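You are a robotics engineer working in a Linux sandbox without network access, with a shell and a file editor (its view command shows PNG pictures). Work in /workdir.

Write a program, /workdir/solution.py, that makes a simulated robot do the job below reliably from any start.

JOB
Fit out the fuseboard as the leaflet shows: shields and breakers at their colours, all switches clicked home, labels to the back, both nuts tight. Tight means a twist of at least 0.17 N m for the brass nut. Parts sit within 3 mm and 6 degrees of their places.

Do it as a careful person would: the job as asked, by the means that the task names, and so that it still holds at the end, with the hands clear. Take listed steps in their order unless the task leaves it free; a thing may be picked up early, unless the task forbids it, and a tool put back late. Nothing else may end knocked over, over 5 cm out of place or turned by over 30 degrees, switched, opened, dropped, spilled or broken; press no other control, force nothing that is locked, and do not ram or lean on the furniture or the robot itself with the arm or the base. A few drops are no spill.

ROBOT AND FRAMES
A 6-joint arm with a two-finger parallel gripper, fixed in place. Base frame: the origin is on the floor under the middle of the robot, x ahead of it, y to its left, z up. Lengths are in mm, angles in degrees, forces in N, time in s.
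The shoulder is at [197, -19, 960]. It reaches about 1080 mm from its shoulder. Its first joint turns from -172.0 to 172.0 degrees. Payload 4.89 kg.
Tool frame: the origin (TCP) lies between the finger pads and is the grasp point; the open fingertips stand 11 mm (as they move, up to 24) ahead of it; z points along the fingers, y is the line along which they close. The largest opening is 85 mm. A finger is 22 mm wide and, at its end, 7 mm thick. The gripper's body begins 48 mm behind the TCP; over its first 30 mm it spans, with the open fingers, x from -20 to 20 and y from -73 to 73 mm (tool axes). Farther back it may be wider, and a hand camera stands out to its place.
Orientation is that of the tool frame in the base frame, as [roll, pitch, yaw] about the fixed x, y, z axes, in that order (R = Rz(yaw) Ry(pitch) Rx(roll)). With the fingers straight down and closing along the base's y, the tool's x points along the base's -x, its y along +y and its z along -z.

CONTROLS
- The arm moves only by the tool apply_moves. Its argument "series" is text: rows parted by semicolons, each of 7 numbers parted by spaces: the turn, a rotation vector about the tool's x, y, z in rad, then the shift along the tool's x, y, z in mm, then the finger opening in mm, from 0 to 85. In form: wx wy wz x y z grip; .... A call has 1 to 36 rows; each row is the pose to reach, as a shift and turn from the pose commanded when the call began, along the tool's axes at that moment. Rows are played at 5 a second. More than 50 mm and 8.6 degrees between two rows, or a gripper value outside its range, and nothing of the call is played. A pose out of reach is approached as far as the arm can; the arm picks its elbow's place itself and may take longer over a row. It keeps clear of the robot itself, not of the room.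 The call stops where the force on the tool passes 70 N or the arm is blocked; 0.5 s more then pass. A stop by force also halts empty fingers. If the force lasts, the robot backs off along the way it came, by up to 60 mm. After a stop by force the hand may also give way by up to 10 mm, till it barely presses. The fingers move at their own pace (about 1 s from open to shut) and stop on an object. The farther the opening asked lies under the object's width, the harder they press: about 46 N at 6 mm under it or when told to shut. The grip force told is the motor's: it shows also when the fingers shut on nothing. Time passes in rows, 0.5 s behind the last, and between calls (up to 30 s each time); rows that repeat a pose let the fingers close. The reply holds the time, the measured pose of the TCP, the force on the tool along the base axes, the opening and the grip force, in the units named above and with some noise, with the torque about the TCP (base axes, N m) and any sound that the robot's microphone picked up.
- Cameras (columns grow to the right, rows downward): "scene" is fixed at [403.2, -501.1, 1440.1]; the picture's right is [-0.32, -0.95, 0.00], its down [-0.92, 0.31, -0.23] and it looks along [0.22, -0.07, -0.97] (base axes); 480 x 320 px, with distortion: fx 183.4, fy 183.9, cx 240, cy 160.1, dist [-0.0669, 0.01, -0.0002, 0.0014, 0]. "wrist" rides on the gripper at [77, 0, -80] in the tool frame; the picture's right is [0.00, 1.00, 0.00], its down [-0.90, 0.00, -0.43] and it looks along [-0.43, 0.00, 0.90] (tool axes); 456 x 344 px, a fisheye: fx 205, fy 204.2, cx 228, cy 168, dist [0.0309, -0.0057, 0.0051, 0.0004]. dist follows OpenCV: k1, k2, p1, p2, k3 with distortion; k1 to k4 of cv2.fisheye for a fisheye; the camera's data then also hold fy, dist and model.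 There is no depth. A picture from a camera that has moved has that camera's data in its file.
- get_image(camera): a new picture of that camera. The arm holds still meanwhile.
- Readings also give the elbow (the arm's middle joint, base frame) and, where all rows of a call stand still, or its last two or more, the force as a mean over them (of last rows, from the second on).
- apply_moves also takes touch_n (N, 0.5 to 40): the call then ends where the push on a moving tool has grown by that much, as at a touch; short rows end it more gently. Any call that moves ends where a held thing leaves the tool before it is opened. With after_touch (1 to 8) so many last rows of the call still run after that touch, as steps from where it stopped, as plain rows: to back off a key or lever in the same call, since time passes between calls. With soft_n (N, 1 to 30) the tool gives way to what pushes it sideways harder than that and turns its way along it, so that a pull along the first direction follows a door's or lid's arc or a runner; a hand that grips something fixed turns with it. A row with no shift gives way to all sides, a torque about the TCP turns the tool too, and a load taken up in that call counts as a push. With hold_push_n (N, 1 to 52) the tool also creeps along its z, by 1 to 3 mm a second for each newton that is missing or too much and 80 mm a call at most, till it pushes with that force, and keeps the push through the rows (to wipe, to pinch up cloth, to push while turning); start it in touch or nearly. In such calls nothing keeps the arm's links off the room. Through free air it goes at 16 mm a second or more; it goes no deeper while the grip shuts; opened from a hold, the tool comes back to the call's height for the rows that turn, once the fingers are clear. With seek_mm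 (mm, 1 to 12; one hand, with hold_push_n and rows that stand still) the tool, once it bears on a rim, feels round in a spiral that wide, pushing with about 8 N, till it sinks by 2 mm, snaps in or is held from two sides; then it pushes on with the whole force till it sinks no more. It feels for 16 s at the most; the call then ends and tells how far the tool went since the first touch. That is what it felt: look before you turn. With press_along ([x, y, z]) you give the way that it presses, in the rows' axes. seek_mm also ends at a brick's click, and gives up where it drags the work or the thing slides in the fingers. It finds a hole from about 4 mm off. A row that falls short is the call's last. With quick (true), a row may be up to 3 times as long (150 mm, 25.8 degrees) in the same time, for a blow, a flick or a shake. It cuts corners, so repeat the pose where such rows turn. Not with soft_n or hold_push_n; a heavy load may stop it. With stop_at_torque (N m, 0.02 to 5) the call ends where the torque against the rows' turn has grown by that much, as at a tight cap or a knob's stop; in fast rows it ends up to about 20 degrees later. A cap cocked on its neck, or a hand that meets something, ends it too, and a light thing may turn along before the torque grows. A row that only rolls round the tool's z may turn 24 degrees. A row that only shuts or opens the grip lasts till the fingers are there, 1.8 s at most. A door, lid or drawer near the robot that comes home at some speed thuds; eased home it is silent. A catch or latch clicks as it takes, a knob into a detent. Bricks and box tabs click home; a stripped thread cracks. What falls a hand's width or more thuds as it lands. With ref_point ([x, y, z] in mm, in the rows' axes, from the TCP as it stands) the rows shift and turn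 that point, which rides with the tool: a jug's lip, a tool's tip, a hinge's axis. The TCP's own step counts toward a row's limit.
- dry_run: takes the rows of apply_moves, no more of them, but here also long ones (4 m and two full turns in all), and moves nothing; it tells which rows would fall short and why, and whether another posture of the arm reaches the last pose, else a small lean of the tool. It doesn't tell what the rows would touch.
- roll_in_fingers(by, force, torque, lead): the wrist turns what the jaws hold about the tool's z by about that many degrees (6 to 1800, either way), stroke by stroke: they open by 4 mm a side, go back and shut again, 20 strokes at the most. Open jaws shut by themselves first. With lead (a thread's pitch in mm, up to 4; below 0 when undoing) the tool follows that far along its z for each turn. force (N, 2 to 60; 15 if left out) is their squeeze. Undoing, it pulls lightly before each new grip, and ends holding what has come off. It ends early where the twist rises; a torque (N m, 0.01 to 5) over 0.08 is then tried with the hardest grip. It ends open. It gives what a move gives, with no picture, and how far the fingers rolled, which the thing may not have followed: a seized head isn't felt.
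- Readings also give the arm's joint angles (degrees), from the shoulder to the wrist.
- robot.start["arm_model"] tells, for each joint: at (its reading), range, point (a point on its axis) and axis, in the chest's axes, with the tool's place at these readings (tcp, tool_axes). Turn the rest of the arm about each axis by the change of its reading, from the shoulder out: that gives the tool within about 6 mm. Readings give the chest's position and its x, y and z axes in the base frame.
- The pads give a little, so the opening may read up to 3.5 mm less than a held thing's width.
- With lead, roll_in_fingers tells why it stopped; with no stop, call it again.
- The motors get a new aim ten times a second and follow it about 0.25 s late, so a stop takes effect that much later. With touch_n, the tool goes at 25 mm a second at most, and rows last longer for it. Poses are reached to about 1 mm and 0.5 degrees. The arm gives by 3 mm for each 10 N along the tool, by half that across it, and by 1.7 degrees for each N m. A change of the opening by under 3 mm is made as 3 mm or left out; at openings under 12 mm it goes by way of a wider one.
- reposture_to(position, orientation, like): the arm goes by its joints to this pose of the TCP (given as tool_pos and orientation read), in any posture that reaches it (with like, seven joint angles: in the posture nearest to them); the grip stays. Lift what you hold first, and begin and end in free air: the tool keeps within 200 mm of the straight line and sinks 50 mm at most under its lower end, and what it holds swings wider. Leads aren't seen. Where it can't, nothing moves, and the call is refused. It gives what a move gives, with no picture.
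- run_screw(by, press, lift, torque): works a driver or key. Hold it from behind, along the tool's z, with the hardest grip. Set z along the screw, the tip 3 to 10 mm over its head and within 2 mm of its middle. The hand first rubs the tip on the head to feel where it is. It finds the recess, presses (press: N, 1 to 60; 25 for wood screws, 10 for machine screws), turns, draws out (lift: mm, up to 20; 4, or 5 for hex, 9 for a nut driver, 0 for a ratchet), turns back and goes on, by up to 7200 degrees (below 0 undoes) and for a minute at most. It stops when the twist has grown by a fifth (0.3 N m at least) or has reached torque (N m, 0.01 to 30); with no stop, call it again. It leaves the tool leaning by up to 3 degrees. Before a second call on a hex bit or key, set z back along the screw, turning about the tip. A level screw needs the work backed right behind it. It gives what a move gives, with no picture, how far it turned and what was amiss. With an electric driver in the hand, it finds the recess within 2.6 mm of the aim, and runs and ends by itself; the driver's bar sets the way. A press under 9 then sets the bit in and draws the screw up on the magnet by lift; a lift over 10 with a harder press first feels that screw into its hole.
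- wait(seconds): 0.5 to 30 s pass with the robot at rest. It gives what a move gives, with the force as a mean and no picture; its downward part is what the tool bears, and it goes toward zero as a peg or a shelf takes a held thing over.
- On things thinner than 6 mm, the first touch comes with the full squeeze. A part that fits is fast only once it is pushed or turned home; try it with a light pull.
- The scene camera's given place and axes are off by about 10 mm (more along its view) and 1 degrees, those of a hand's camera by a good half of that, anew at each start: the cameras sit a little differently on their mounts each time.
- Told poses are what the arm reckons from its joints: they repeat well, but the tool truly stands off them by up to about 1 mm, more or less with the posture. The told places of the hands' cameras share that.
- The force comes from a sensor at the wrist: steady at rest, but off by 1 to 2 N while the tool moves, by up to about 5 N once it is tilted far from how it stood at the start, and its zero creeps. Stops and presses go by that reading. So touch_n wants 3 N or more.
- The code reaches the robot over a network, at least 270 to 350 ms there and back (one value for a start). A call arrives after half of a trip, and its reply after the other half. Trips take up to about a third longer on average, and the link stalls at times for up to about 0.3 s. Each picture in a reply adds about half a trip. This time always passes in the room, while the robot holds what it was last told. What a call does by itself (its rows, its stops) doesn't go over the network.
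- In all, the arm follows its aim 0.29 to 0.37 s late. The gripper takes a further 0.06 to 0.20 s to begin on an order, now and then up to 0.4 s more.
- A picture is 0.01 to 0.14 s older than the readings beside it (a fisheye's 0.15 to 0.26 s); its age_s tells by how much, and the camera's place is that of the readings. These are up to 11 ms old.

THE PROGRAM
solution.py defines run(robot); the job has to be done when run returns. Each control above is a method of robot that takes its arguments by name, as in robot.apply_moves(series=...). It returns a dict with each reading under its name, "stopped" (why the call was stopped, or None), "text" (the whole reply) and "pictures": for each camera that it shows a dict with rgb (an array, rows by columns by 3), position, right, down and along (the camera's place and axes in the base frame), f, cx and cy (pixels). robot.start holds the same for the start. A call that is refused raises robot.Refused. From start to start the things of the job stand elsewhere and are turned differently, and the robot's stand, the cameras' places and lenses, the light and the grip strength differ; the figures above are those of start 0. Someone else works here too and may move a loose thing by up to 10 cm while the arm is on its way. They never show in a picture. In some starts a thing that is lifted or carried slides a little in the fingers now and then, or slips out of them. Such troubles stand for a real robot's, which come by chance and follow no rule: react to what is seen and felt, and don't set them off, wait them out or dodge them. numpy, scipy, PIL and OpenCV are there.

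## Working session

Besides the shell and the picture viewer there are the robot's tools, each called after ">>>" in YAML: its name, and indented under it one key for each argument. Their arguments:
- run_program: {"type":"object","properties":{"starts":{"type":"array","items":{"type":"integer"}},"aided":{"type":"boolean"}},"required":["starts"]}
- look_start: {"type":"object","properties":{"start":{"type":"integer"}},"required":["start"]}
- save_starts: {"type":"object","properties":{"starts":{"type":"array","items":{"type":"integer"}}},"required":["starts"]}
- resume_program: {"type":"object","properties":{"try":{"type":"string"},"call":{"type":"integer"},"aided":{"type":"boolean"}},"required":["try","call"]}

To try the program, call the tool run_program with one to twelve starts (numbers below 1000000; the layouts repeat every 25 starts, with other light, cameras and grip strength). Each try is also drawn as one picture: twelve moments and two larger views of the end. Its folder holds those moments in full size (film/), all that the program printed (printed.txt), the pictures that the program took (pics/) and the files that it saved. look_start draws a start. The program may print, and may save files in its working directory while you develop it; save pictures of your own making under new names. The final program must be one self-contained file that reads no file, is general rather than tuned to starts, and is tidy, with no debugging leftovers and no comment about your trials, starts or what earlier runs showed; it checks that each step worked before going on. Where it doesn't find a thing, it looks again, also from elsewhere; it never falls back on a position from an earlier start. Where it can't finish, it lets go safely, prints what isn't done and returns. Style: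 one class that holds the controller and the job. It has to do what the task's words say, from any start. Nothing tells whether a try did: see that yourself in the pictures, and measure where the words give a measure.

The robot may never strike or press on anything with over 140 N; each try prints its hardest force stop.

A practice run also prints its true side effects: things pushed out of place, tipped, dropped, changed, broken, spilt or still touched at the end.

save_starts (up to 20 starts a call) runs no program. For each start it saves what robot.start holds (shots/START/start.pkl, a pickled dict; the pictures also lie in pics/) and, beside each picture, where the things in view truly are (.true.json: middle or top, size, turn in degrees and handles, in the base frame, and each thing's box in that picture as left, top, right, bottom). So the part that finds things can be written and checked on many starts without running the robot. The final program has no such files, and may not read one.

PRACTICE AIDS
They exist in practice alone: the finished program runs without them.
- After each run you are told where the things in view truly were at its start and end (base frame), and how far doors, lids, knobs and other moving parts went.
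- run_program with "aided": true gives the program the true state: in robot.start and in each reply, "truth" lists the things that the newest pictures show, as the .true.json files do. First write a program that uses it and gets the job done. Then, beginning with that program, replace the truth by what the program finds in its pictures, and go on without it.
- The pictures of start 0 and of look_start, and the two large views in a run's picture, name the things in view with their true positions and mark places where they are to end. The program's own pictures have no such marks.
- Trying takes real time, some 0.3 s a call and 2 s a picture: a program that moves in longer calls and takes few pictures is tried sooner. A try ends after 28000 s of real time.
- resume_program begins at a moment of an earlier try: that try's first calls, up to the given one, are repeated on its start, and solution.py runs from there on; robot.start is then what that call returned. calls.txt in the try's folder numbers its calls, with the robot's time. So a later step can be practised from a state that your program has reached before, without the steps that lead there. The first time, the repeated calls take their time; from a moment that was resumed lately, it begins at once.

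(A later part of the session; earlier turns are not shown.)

>>> run_program:
  starts: [0,1,2,3,4,5,6,7,8,9,10,11]
  aided: true

```text
start 0: the program ran to its end; ended at 54 s after 34 calls; force stops 0; side effects: none; picture: runs/011_start0/film.png
truly, at the start (base frame, mm): green shield middle [618.0, -297.0, 758.0], turned -105.0 degrees; red shield middle [526.0, -408.0, 758.0], turned -135.0 degrees; yellow shield middle [451.0, -281.0, 758.0], turned 111.0 degrees; blue shield middle [559.0, -233.0, 758.0], turned -1.0 degrees; orange shield middle [568.0, -366.0, 758.0], turned -135.0 degrees; white shield middle [471.0, -355.0, 758.0], turned 146.0 degrees; cover frame middle [305.0, -506.0, 757.0], turned -135.0 degrees; green-labelled breaker middle [200.0, -805.0, 787.0], turned -135.0 degrees; red-labelled breaker middle [103.0, -640.0, 763.0], turned -99.0 degrees; yellow-labelled breaker middle [157.0, -847.0, 787.0], turned -135.0 degrees; blue-labelled breaker middle [25.0, -681.0, 763.0], turned 126.0 degrees; orange-labelled breaker middle [115.0, -720.0, 787.0], turned -135.0 degrees; white-labelled breaker middle [242.0, -763.0, 787.0], turned -135.0 degrees; main switch block middle [699.0, -465.0, 770.0], turned -45.0 degrees; brass nut middle [588.0, -474.0, 761.0], turned -33.0 degrees; brass nut middle [684.0, -532.0, 752.0], turned -137.0 degrees
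truly, at the end (base frame, mm): green shield middle [618.0, -297.0, 758.0], turned -105.0 degrees; red shield middle [526.0, -408.0, 758.0], turned -135.0 degrees; yellow shield middle [451.0, -281.0, 758.0], turned 111.0 degrees; blue shield middle [559.0, -233.0, 758.0], turned -1.0 degrees; orange shield middle [568.0, -366.0, 758.0], turned -135.0 degrees; white shield middle [471.0, -355.0, 758.0], turned 146.0 degrees; cover frame middle [305.0, -506.0, 757.0], turned -135.0 degrees; green-labelled breaker middle [200.0, -805.0, 787.0], turned -135.0 degrees; red-labelled breaker middle [103.0, -640.0, 763.0], turned -99.0 degrees; yellow-labelled breaker middle [157.0, -847.0, 787.0], turned -135.0 degrees; blue-labelled breaker middle [25.0, -681.0, 763.0], turned 126.0 degrees; orange-labelled breaker middle [115.0, -720.0, 787.0], turned -135.0 degrees; white-labelled breaker middle [242.0, -763.0, 787.0], turned -135.0 degrees; main switch block middle [699.0, -465.0, 770.0], turned -45.0 degrees; brass nut middle [588.0, -474.0, 761.0], turned -33.0 degrees; brass nut middle [684.0, -532.0, 752.0], turned -137.0 degrees
[] 45

start 1: the program ran to its end; ended at 52 s after 34 calls; force stops 0; side effects: none; picture: runs/011_start1/film.png
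truly, at the start (base frame, mm): green shield middle [594.0, -171.0, 753.0], turned -141.0 degrees; red shield middle [477.0, -314.0, 758.0], turned 31.0 degrees; yellow shield middle [466.0, -193.0, 758.0], turned -135.0 degrees; blue shield middle [510.0, -93.0, 756.0], turned -158.0 degrees; orange shield middle [531.0, -233.0, 758.0], turned -173.0 degrees; white shield middle [423.0, -235.0, 758.0], turned -135.0 degrees; cover frame middle [270.0, -400.0, 757.0], turned -135.0 degrees; green-labelled breaker middle [165.0, -699.0, 787.0], turned -135.0 degrees; red-labelled breaker middle [78.0, -515.0, 763.0], turned -19.0 degrees; yellow-labelled breaker middle [122.0, -741.0, 787.0], turned -135.0 degrees; blue-labelled breaker middle [14.0, -574.0, 763.0], turned -60.0 degrees; orange-labelled breaker middle [80.0, -614.0, 787.0], turned -135.0 degrees; white-labelled breaker middle [207.0, -657.0, 787.0], turned -135.0 degrees; main switch block middle [701.0, -278.0, 767.0], turned 45.0 degrees; brass nut middle [552.0, -374.0, 761.0], turned 31.0 degrees; brass nut middle [645.0, -419.0, 752.0], turned 40.0 degrees
truly, at the end (base frame, mm): cover frame middle [270.0, -400.0, 757.0], turned -135.0 degrees; green-labelled breaker middle [165.0, -699.0, 787.0], turned -135.0 degrees; red-labelled breaker middle [78.0, -515.0, 763.0], turned -19.0 degrees; yellow-labelled breaker middle [122.0, -741.0, 787.0], turned -135.0 degrees; blue-labelled breaker middle [14.0, -574.0, 763.0], turned -60.0 degrees; orange-labelled breaker middle [80.0, -614.0, 787.0], turned -135.0 degrees; white-labelled breaker middle [207.0, -657.0, 787.0], turned -135.0 degrees; main switch block middle [701.0, -278.0, 767.0], turned 45.0 degrees; brass nut middle [552.0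, -374.0, 761.0], turned 31.0 degrees; brass nut middle [645.0, -419.0, 752.0], turned 40.0 degrees; spare fuseboard middle [375.0, -505.0, 787.0], turned -135.0 degrees; grey work board middle [333.0, -463.0, 758.0], turned -135.0 degrees; leaflet middle [546.0, -676.0, 874.0], turned -134.0 degrees; orange t-shirt middle [529.0, -968.0, 772.0], its own corners (two of the hem, then the upper outer ends) [[469.0, -915.0, 741.0], [527.0, -960.0, 741.0], [494.0, -1072.0, 741.0], [544.0, -875.0, 741.0]], the middle of its top edge [572.0, -1043.0, 745.0], 21% lying open
[] 42

start 2: the program ran to its end; ended at 52 s after 34 calls; force stops 0; side effects: none; picture: runs/011_start2/film.png
truly, at the start (base frame, mm): green shield middle [646.0, -319.0, 758.0], turned -156.0 degrees; red shield middle [526.0, -408.0, 758.0], turned -135.0 degrees; yellow shield middle [467.0, -269.0, 758.0], turned 116.0 degrees; blue shield middle [549.0, -249.0, 758.0], turned 11.0 degrees; orange shield middle [568.0, -366.0, 758.0], turned -135.0 degrees; white shield middle [410.0, -320.0, 758.0], turned -124.0 degrees; cover frame middle [305.0, -506.0, 757.0], turned -135.0 degrees; green-labelled breaker middle [200.0, -805.0, 787.0], turned -135.0 degrees; red-labelled breaker middle [201.0, -705.0, 786.0], turned -109.0 degrees; yellow-labelled breaker middle [157.0, -847.0, 787.0], turned -135.0 degrees; blue-labelled breaker middle [73.0, -763.0, 787.0], turned -135.0 degrees; orange-labelled breaker middle [32.0, -684.0, 763.0], turned -7.0 degrees; white-labelled breaker middle [242.0, -763.0, 787.0], turned -135.0 degrees; main switch block middle [701.0, -474.0, 770.0], turned -46.0 degrees; brass nut middle [627.0, -440.0, 761.0], turned -21.0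 degrees; brass nut middle [600.0, -498.0, 761.0], turned -165.0 degrees
truly, at the end (base frame, mm): green shield middle [646.0, -319.0, 758.0], turned -156.0 degrees; red shield middle [526.0, -408.0, 758.0], turned -135.0 degrees; yellow shield middle [467.0, -269.0, 758.0], turned 116.0 degrees; blue shield middle [549.0, -249.0, 758.0], turned 11.0 degrees; orange shield middle [568.0, -366.0, 758.0], turned -135.0 degrees; white shield middle [410.0, -320.0, 758.0], turned -124.0 degrees; cover frame middle [305.0, -506.0, 757.0], turned -135.0 degrees; green-labelled breaker middle [200.0, -805.0, 787.0], turned -135.0 degrees; red-labelled breaker middle [201.0, -705.0, 786.0], turned -109.0 degrees; yellow-labelled breaker middle [157.0, -847.0, 787.0], turned -135.0 degrees; blue-labelled breaker middle [73.0, -763.0, 787.0], turned -135.0 degrees; orange-labelled breaker middle [32.0, -684.0, 763.0], turned -7.0 degrees; white-labelled breaker middle [242.0, -763.0, 787.0], turned -135.0 degrees; main switch block middle [701.0, -474.0, 770.0], turned -46.0 degrees; brass nut middle [627.0, -440.0, 761.0], turned -21.0 degrees; brass nut middle [600.0, -498.0, 761.0], turned -165.0 degrees
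[] 44

start 3: the program ran to its end; ended at 51 s after 32 calls; force stops 0; side effects: none; picture: runs/011_start3/film.png
truly, at the start (base frame, mm): green shield middle [666.0, -295.0, 758.0], turned 166.0 degrees; red shield middle [561.0, -373.0, 758.0], turned -135.0 degrees; yellow shield middle [558.0, -279.0, 758.0], turned 104.0 degrees; blue shield middle [545.0, -194.0, 758.0], turned 34.0 degrees; orange shield middle [604.0, -330.0, 758.0], turned -135.0 degrees; white shield middle [487.0, -248.0, 758.0], turned 123.0 degrees; cover frame middle [341.0, -471.0, 757.0], turned -135.0 degrees; green-labelled breaker middle [235.0, -770.0, 787.0], turned -135.0 degrees; red-labelled breaker middle [216.0, -651.0, 787.0], turned -77.0 degrees; yellow-labelled breaker middle [180.0, -817.0, 787.0], turned 126.0 degrees; blue-labelled breaker middle [46.0, -698.0, 763.0], turned -82.0 degrees; orange-labelled breaker middle [95.0, -616.0, 763.0], turned 147.0 degrees; white-labelled breaker middle [278.0, -727.0, 787.0], turned -135.0 degrees; main switch block middle [754.0, -333.0, 768.0], turned 45.0 degrees; brass nut middle [632.0, -415.0, 761.0], turned -135.0 degrees; brass nut middle [692.0, -430.0, 761.0], turned -99.0 degrees
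truly, at the end (base frame, mm): green shield middle [666.0, -295.0, 758.0], turned 166.0 degrees; red shield middle [561.0, -373.0, 758.0], turned -135.0 degrees; yellow shield middle [558.0, -279.0, 758.0], turned 104.0 degrees; blue shield middle [545.0, -194.0, 758.0], turned 34.0 degrees; orange shield middle [604.0, -330.0, 758.0], turned -135.0 degrees; white shield middle [487.0, -248.0, 758.0], turned 123.0 degrees; cover frame middle [341.0, -471.0, 757.0], turned -135.0 degrees; green-labelled breaker middle [235.0, -770.0, 787.0], turned -135.0 degrees; red-labelled breaker middle [216.0, -651.0, 787.0], turned -77.0 degrees; yellow-labelled breaker middle [180.0, -817.0, 787.0], turned 126.0 degrees; blue-labelled breaker middle [46.0, -698.0, 763.0], turned -82.0 degrees; orange-labelled breaker middle [95.0, -616.0, 763.0], turned 147.0 degrees; white-labelled breaker middle [278.0, -727.0, 787.0], turned -135.0 degrees; main switch block middle [754.0, -333.0, 768.0], turned 45.0 degrees; brass nut middle [632.0, -415.0, 761.0], turned -135.0 degrees; brass nut middle [692.0, -430.0, 761.0], turned -99.0 degrees
['search'] 38

start 4: the program ran to its end; ended at 54 s after 34 calls; force stops 0; side effects: none; picture: runs/011_start4/film.png
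truly, at the start (base frame, mm): green shield middle [719.0, -219.0, 754.0], turned -66.0 degrees; red shield middle [597.0, -338.0, 758.0], turned -135.0 degrees; yellow shield middle [572.0, -228.0, 758.0], turned -135.0 degrees; blue shield middle [663.0, -163.0, 753.0], turned -39.0 degrees; orange shield middle [639.0, -295.0, 758.0], turned -135.0 degrees; white shield middle [515.0, -280.0, 758.0], turned -37.0 degrees; cover frame middle [376.0, -435.0, 757.0], turned -135.0 degrees; green-labelled breaker middle [257.0, -713.0, 787.0], turned 17.0 degrees; red-labelled breaker middle [142.0, -573.0, 763.0], turned 167.0 degrees; yellow-labelled breaker middle [228.0, -777.0, 787.0], turned -135.0 degrees; blue-labelled breaker middle [92.0, -635.0, 763.0], turned -46.0 degrees; orange-labelled breaker middle [186.0, -649.0, 787.0], turned -135.0 degrees; white-labelled breaker middle [313.0, -692.0, 787.0], turned -135.0 degrees; main switch block middle [778.0, -388.0, 770.0], turned -50.0 degrees; brass nut middle [670.0, -349.0, 761.0], turned -116.0 degrees; brass nut middle [710.0, -422.0, 761.0], turned -135.0 degrees
truly, at the end (base frame, mm): green shield middle [719.0, -219.0, 754.0], turned -66.0 degrees; red shield middle [597.0, -338.0, 758.0], turned -135.0 degrees; yellow shield middle [572.0, -228.0, 758.0], turned -135.0 degrees; blue shield middle [663.0, -163.0, 753.0], turned -39.0 degrees; orange shield middle [639.0, -295.0, 758.0], turned -135.0 degrees; white shield middle [515.0, -280.0, 758.0], turned -37.0 degrees; cover frame middle [376.0, -435.0, 757.0], turned -135.0 degrees; green-labelled breaker middle [257.0, -713.0, 787.0], turned 17.0 degrees; red-labelled breaker middle [142.0, -573.0, 763.0], turned 167.0 degrees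; yellow-labelled breaker middle [228.0, -777.0, 787.0], turned -135.0 degrees; blue-labelled breaker middle [92.0, -635.0, 763.0], turned -46.0 degrees; orange-labelled breaker middle [186.0, -649.0, 787.0], turned -135.0 degrees; white-labelled breaker middle [313.0, -692.0, 787.0], turned -135.0 degrees; main switch block middle [778.0, -388.0, 770.0], turned -50.0 degrees; brass nut middle [670.0, -349.0, 761.0], turned -116.0 degrees; brass nut middle [710.0, -422.0, 761.0], turned -135.0 degrees
[] 40

start 5: the program ran to its end; ended at 53 s after 34 calls; force stops 0; side effects: none; picture: runs/011_start5/film.png
truly, at the start (base frame, mm): green shield middle [656.0, -260.0, 758.0], turned 74.0 degrees; red shield middle [561.0, -373.0, 758.0], turned -135.0 degrees; yellow shield middle [536.0, -263.0, 758.0], turned -135.0 degrees; blue shield middle [551.0, -175.0, 758.0], turned -66.0 degrees; orange shield middle [604.0, -330.0, 758.0], turned -135.0 degrees; white shield middle [494.0, -306.0, 758.0], turned -135.0 degrees; cover frame middle [341.0, -471.0, 757.0], turned -135.0 degrees; green-labelled breaker middle [235.0, -770.0, 787.0], turned -135.0 degrees; red-labelled breaker middle [157.0, -591.0, 763.0], turned -109.0 degrees; yellow-labelled breaker middle [166.0, -803.0, 787.0], turned -173.0 degrees; blue-labelled breaker middle [62.0, -659.0, 763.0], turned 63.0 degrees; orange-labelled breaker middle [150.0, -685.0, 787.0], turned -135.0 degrees; white-labelled breaker middle [278.0, -727.0, 787.0], turned -135.0 degrees; main switch block middle [787.0, -443.0, 759.0], turned -61.0 degrees; brass nut middle [648.0, -394.0, 761.0], turned 26.0 degrees; brass nut middle [653.0, -486.0, 761.0], turned 179.0 degrees
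truly, at the end (base frame, mm): green shield middle [656.0, -260.0, 758.0], turned 74.0 degrees; red shield middle [561.0, -373.0, 758.0], turned -135.0 degrees; yellow shield middle [536.0, -263.0, 758.0], turned -135.0 degrees; blue shield middle [551.0, -175.0, 758.0], turned -66.0 degrees; orange shield middle [604.0, -330.0, 758.0], turned -135.0 degrees; white shield middle [494.0, -306.0, 758.0], turned -135.0 degrees; cover frame middle [341.0, -471.0, 757.0], turned -135.0 degrees; green-labelled breaker middle [235.0, -770.0, 787.0], turned -135.0 degrees; red-labelled breaker middle [157.0, -591.0, 763.0], turned -109.0 degrees; yellow-labelled breaker middle [166.0, -803.0, 787.0], turned -173.0 degrees; blue-labelled breaker middle [62.0, -659.0, 763.0], turned 63.0 degrees; orange-labelled breaker middle [150.0, -685.0, 787.0], turned -135.0 degrees; white-labelled breaker middle [278.0, -727.0, 787.0], turned -135.0 degrees; main switch block middle [787.0, -443.0, 759.0], turned -61.0 degrees; brass nut middle [648.0, -394.0, 761.0], turned 26.0 degrees; brass nut middle [653.0, -486.0, 761.0], turned 179.0 degrees
[] 44

start 6: the program ran to its end; ended at 50 s after 34 calls; force stops 0; side effects: none; picture: runs/011_start6/film.png
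truly, at the start (base frame, mm): green shield middle [540.0, -323.0, 758.0], turned -135.0 degrees; red shield middle [455.0, -408.0, 758.0], turned -135.0 degrees; yellow shield middle [421.0, -283.0, 758.0], turned -136.0 degrees; blue shield middle [478.0, -204.0, 757.0], turned -66.0 degrees; orange shield middle [498.0, -366.0, 758.0], turned -135.0 degrees; white shield middle [375.0, -341.0, 758.0], turned -97.0 degrees; cover frame middle [234.0, -506.0, 757.0], turned -135.0 degrees; green-labelled breaker middle [129.0, -805.0, 787.0], turned -135.0 degrees; red-labelled breaker middle [41.0, -619.0, 763.0], turned -25.0 degrees; yellow-labelled breaker middle [87.0, -847.0, 787.0], turned -135.0 degrees; blue-labelled breaker middle [-40.0, -681.0, 763.0], turned 150.0 degrees; orange-labelled breaker middle [64.0, -750.0, 787.0], turned 20.0 degrees; white-labelled breaker middle [172.0, -763.0, 787.0], turned -135.0 degrees; main switch block middle [676.0, -425.0, 770.0], turned -4.0 degrees; brass nut middle [591.0, -491.0, 761.0], turned 108.0 degrees; brass nut middle [655.0, -480.0, 752.0], turned 51.0 degrees
truly, at the end (base frame, mm): green shield middle [540.0, -323.0, 758.0], turned -135.0 degrees; red shield middle [455.0, -408.0, 758.0], turned -135.0 degrees; yellow shield middle [421.0, -283.0, 758.0], turned -136.0 degrees; blue shield middle [478.0, -204.0, 757.0], turned -66.0 degrees; orange shield middle [498.0, -366.0, 758.0], turned -135.0 degrees; white shield middle [375.0, -341.0, 758.0], turned -97.0 degrees; cover frame middle [234.0, -506.0, 757.0], turned -135.0 degrees; green-labelled breaker middle [129.0, -805.0, 787.0], turned -135.0 degrees; red-labelled breaker middle [41.0, -619.0, 763.0], turned -25.0 degrees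; yellow-labelled breaker middle [87.0, -847.0, 787.0], turned -135.0 degrees; blue-labelled breaker middle [-40.0, -681.0, 763.0], turned 150.0 degrees; orange-labelled breaker middle [64.0, -750.0, 787.0], turned 20.0 degrees; white-labelled breaker middle [172.0, -763.0, 787.0], turned -135.0 degrees; main switch block middle [676.0, -425.0, 770.0], turned -4.0 degrees; brass nut middle [591.0, -491.0, 761.0], turned 108.0 degrees; brass nut middle [655.0, -480.0, 752.0], turned 51.0 degrees
[] 42

start 7: the program ran to its end; ended at 52 s after 34 calls; force stops 0; side effects: none; picture: runs/011_start7/film.png
truly, at the start (base frame, mm): green shield middle [593.0, -381.0, 754.0], turned -169.0 degrees; red shield middle [422.0, -462.0, 758.0], turned -139.0 degrees; yellow shield middle [424.0, -380.0, 758.0], turned -136.0 degrees; blue shield middle [461.0, -283.0, 758.0], turned 129.0 degrees; orange shield middle [497.0, -437.0, 758.0], turned -135.0 degrees; white shield middle [368.0, -400.0, 758.0], turned 64.0 degrees; cover frame middle [234.0, -577.0, 757.0], turned -135.0 degrees; green-labelled breaker middle [129.0, -876.0, 787.0], turned -135.0 degrees; red-labelled breaker middle [87.0, -748.0, 787.0], turned -135.0 degrees; yellow-labelled breaker middle [87.0, -918.0, 787.0], turned -135.0 degrees; blue-labelled breaker middle [2.0, -833.0, 787.0], turned -135.0 degrees; orange-labelled breaker middle [-3.0, -744.0, 763.0], turned -51.0 degrees; white-labelled breaker middle [171.0, -833.0, 787.0], turned -135.0 degrees; main switch block middle [600.0, -483.0, 791.0], turned -135.0 degrees; brass nut middle [496.0, -552.0, 761.0], turned -163.0 degrees; brass nut middle [578.0, -546.0, 761.0], turned -142.0 degrees
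truly, at the end (base frame, mm): green shield middle [593.0, -381.0, 754.0], turned -169.0 degrees; red shield middle [422.0, -462.0, 758.0], turned -139.0 degrees; yellow shield middle [424.0, -380.0, 758.0], turned -136.0 degrees; blue shield middle [461.0, -283.0, 758.0], turned 129.0 degrees; orange shield middle [497.0, -437.0, 758.0], turned -135.0 degrees; white shield middle [368.0, -400.0, 758.0], turned 64.0 degrees; cover frame middle [234.0, -577.0, 757.0], turned -135.0 degrees; green-labelled breaker middle [129.0, -876.0, 787.0], turned -135.0 degrees; red-labelled breaker middle [87.0, -748.0, 787.0], turned -135.0 degrees; yellow-labelled breaker middle [87.0, -918.0, 787.0], turned -135.0 degrees; blue-labelled breaker middle [2.0, -833.0, 787.0], turned -135.0 degrees; orange-labelled breaker middle [-3.0, -744.0, 763.0], turned -51.0 degrees; white-labelled breaker middle [171.0, -833.0, 787.0], turned -135.0 degrees; main switch block middle [600.0, -483.0, 791.0], turned -135.0 degrees; brass nut middle [496.0, -552.0, 761.0], turned -163.0 degrees; brass nut middle [578.0, -546.0, 761.0], turned -142.0 degrees
[] 43

start 8: the program ran to its end; ended at 55 s after 34 calls; force stops 0; side effects: none; picture: runs/011_start8/film.png
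truly, at the start (base frame, mm): green shield middle [696.0, -270.0, 755.0], turned -30.0 degrees; red shield middle [560.0, -383.0, 758.0], turned -112.0 degrees; yellow shield middle [536.0, -263.0, 758.0], turned -135.0 degrees; blue shield middle [579.0, -221.0, 758.0], turned -135.0 degrees; orange shield middle [604.0, -330.0, 758.0], turned -135.0 degrees; white shield middle [472.0, -300.0, 758.0], turned -78.0 degrees; cover frame middle [341.0, -471.0, 757.0], turned -135.0 degrees; green-labelled breaker middle [235.0, -770.0, 787.0], turned -135.0 degrees; red-labelled breaker middle [193.0, -642.0, 787.0], turned -135.0 degrees; yellow-labelled breaker middle [193.0, -812.0, 787.0], turned -135.0 degrees; blue-labelled breaker middle [66.0, -673.0, 763.0], turned -37.0 degrees; orange-labelled breaker middle [112.0, -622.0, 763.0], turned 59.0 degrees; white-labelled breaker middle [278.0, -727.0, 787.0], turned -135.0 degrees; main switch block middle [772.0, -410.0, 770.0], turned -49.0 degrees; brass nut middle [632.0, -415.0, 761.0], turned -135.0 degrees; brass nut middle [634.0, -526.0, 761.0], turned -93.0 degrees
truly, at the end (base frame, mm): green shield middle [696.0, -270.0, 755.0], turned -30.0 degrees; red shield middle [560.0, -383.0, 758.0], turned -112.0 degrees; yellow shield middle [536.0, -263.0, 758.0], turned -135.0 degrees; blue shield middle [579.0, -221.0, 758.0], turned -135.0 degrees; orange shield middle [604.0, -330.0, 758.0], turned -135.0 degrees; white shield middle [472.0, -300.0, 758.0], turned -78.0 degrees; cover frame middle [341.0, -471.0, 757.0], turned -135.0 degrees; green-labelled breaker middle [235.0, -770.0, 787.0], turned -135.0 degrees; red-labelled breaker middle [193.0, -642.0, 787.0], turned -135.0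 degrees; yellow-labelled breaker middle [193.0, -812.0, 787.0], turned -135.0 degrees; blue-labelled breaker middle [66.0, -673.0, 763.0], turned -37.0 degrees; orange-labelled breaker middle [112.0, -622.0, 763.0], turned 59.0 degrees; white-labelled breaker middle [278.0, -727.0, 787.0], turned -135.0 degrees; main switch block middle [772.0, -410.0, 770.0], turned -49.0 degrees; brass nut middle [632.0, -415.0, 761.0], turned -135.0 degrees; brass nut middle [634.0, -526.0, 761.0], turned -93.0 degrees
[] 40

start 9: the program ran to its end; ended at 49 s after 34 calls; force stops 0; side effects: none; picture: runs/011_start9/film.png
truly, at the start (base frame, mm): green shield middle [541.0, -258.0, 753.0], turned -145.0 degrees; red shield middle [384.0, -337.0, 758.0], turned -38.0 degrees; yellow shield middle [395.0, -263.0, 758.0], turned -135.0 degrees; blue shield middle [431.0, -177.0, 758.0], turned -1.0 degrees; orange shield middle [471.0, -298.0, 758.0], turned 16.0 degrees; white shield middle [326.0, -299.0, 758.0], turned -107.0 degrees; cover frame middle [199.0, -471.0, 757.0], turned -135.0 degrees; green-labelled breaker middle [94.0, -770.0, 787.0], turned -135.0 degrees; red-labelled breaker middle [-18.0, -618.0, 763.0], turned -88.0 degrees; yellow-labelled breaker middle [51.0, -812.0, 787.0], turned -135.0 degrees; blue-labelled breaker middle [-33.0, -727.0, 787.0], turned -135.0 degrees; orange-labelled breaker middle [9.0, -685.0, 787.0], turned -135.0 degrees; white-labelled breaker middle [136.0, -727.0, 787.0], turned -135.0 degrees; main switch block middle [617.0, -403.0, 772.0], turned -45.0 degrees; brass nut middle [499.0, -385.0, 761.0], turned 160.0 degrees; brass nut middle [486.0, -466.0, 761.0], turned -105.0 degrees
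truly, at the end (base frame, mm): green shield middle [541.0, -258.0, 753.0], turned -145.0 degrees; red shield middle [384.0, -337.0, 758.0], turned -38.0 degrees; yellow shield middle [395.0, -263.0, 758.0], turned -135.0 degrees; blue shield middle [431.0, -177.0, 758.0], turned -1.0 degrees; orange shield middle [471.0, -298.0, 758.0], turned 16.0 degrees; white shield middle [326.0, -299.0, 758.0], turned -107.0 degrees; cover frame middle [199.0, -471.0, 757.0], turned -135.0 degrees; green-labelled breaker middle [94.0, -770.0, 787.0], turned -135.0 degrees; red-labelled breaker middle [-18.0, -618.0, 763.0], turned -88.0 degrees; yellow-labelled breaker middle [51.0, -812.0, 787.0], turned -135.0 degrees; blue-labelled breaker middle [-33.0, -727.0, 787.0], turned -135.0 degrees; orange-labelled breaker middle [9.0, -685.0, 787.0], turned -135.0 degrees; white-labelled breaker middle [136.0, -727.0, 787.0], turned -135.0 degrees; main switch block middle [617.0, -403.0, 772.0], turned -45.0 degrees; brass nut middle [499.0, -385.0, 761.0], turned 160.0 degrees; brass nut middle [486.0, -466.0, 761.0], turned -105.0 degrees
[] 41

start 10: the program ran to its end; ended at 49 s after 34 calls; force stops 0; side effects: none; picture: runs/011_start10/film.png
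truly, at the start (base frame, mm): green shield middle [646.0, -217.0, 758.0], turned -135.0 degrees; red shield middle [561.0, -302.0, 758.0], turned -135.0 degrees; yellow shield middle [531.0, -175.0, 758.0], turned -115.0 degrees; blue shield middle [604.0, -150.0, 758.0], turned 130.0 degrees; orange shield middle [604.0, -260.0, 758.0], turned -135.0 degrees; white shield middle [460.0, -201.0, 758.0], turned -107.0 degrees; cover frame middle [340.0, -400.0, 757.0], turned -135.0 degrees; green-labelled breaker middle [235.0, -699.0, 787.0], turned -135.0 degrees; red-labelled breaker middle [230.0, -623.0, 763.0], turned -34.0 degrees; yellow-labelled breaker middle [193.0, -741.0, 787.0], turned -135.0 degrees; blue-labelled breaker middle [49.0, -623.0, 763.0], turned -148.0 degrees; orange-labelled breaker middle [150.0, -614.0, 787.0], turned -135.0 degrees; white-labelled breaker middle [278.0, -657.0, 787.0], turned -135.0 degrees; main switch block middle [783.0, -354.0, 767.0], turned -45.0 degrees; brass nut middle [651.0, -341.0, 761.0], turned 75.0 degrees; brass nut middle [711.0, -390.0, 761.0], turned -40.0 degrees
truly, at the end (base frame, mm): green shield middle [646.0, -217.0, 758.0], turned -135.0 degrees; red shield middle [561.0, -302.0, 758.0], turned -135.0 degrees; yellow shield middle [531.0, -175.0, 758.0], turned -115.0 degrees; blue shield middle [604.0, -150.0, 758.0], turned 130.0 degrees; orange shield middle [604.0, -260.0, 758.0], turned -135.0 degrees; white shield middle [460.0, -201.0, 758.0], turned -107.0 degrees; cover frame middle [340.0, -400.0, 757.0], turned -135.0 degrees; green-labelled breaker middle [235.0, -699.0, 787.0], turned -135.0 degrees; red-labelled breaker middle [230.0, -623.0, 763.0], turned -34.0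 degrees; yellow-labelled breaker middle [193.0, -741.0, 787.0], turned -135.0 degrees; blue-labelled breaker middle [49.0, -623.0, 763.0], turned -148.0 degrees; orange-labelled breaker middle [150.0, -614.0, 787.0], turned -135.0 degrees; white-labelled breaker middle [278.0, -657.0, 787.0], turned -135.0 degrees; main switch block middle [783.0, -354.0, 767.0], turned -45.0 degrees; brass nut middle [651.0, -341.0, 761.0], turned 75.0 degrees; brass nut middle [711.0, -390.0, 761.0], turned -40.0 degrees
[] 42

start 11: the program ran to its end; ended at 52 s after 34 calls; force stops 0; side effects: none; picture: runs/011_start11/film.png
truly, at the start (base frame, mm): green shield middle [638.0, -295.0, 757.0], turned -27.0 degrees; red shield middle [526.0, -408.0, 758.0], turned -135.0 degrees; yellow shield middle [496.0, -257.0, 758.0], turned 1.0 degrees; blue shield middle [584.0, -236.0, 754.0], turned 37.0 degrees; orange shield middle [544.0, -333.0, 758.0], turned 110.0 degrees; white shield middle [459.0, -341.0, 758.0], turned -135.0 degrees; cover frame middle [305.0, -506.0, 757.0], turned -135.0 degrees; green-labelled breaker middle [200.0, -805.0, 787.0], turned -135.0 degrees; red-labelled breaker middle [117.0, -620.0, 763.0], turned -33.0 degrees; yellow-labelled breaker middle [157.0, -847.0, 787.0], turned -135.0 degrees; blue-labelled breaker middle [45.0, -750.0, 787.0], turned -92.0 degrees; orange-labelled breaker middle [80.0, -668.0, 763.0], turned -67.0 degrees; white-labelled breaker middle [242.0, -763.0, 787.0], turned -135.0 degrees; main switch block middle [733.0, -399.0, 770.0], turned 41.0 degrees; brass nut middle [612.0, -406.0, 761.0], turned 121.0 degrees; brass nut middle [593.0, -510.0, 761.0], turned -19.0 degrees
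truly, at the end (base frame, mm): green shield middle [638.0, -295.0, 757.0], turned -27.0 degrees; red shield middle [526.0, -408.0, 758.0], turned -135.0 degrees; yellow shield middle [496.0, -257.0, 758.0], turned 1.0 degrees; blue shield middle [584.0, -236.0, 754.0], turned 37.0 degrees; orange shield middle [544.0, -333.0, 758.0], turned 110.0 degrees; white shield middle [459.0, -341.0, 758.0], turned -135.0 degrees; cover frame middle [305.0, -506.0, 757.0], turned -135.0 degrees; green-labelled breaker middle [200.0, -805.0, 787.0], turned -135.0 degrees; red-labelled breaker middle [117.0, -620.0, 763.0], turned -33.0 degrees; yellow-labelled breaker middle [157.0, -847.0, 787.0], turned -135.0 degrees; blue-labelled breaker middle [45.0, -750.0, 787.0], turned -92.0 degrees; orange-labelled breaker middle [80.0, -668.0, 763.0], turned -67.0 degrees; white-labelled breaker middle [242.0, -763.0, 787.0], turned -135.0 degrees; main switch block middle [733.0, -399.0, 770.0], turned 41.0 degrees; brass nut middle [612.0, -406.0, 761.0], turned 121.0 degrees; brass nut middle [593.0, -510.0, 761.0], turned -19.0 degrees
[] 39
```

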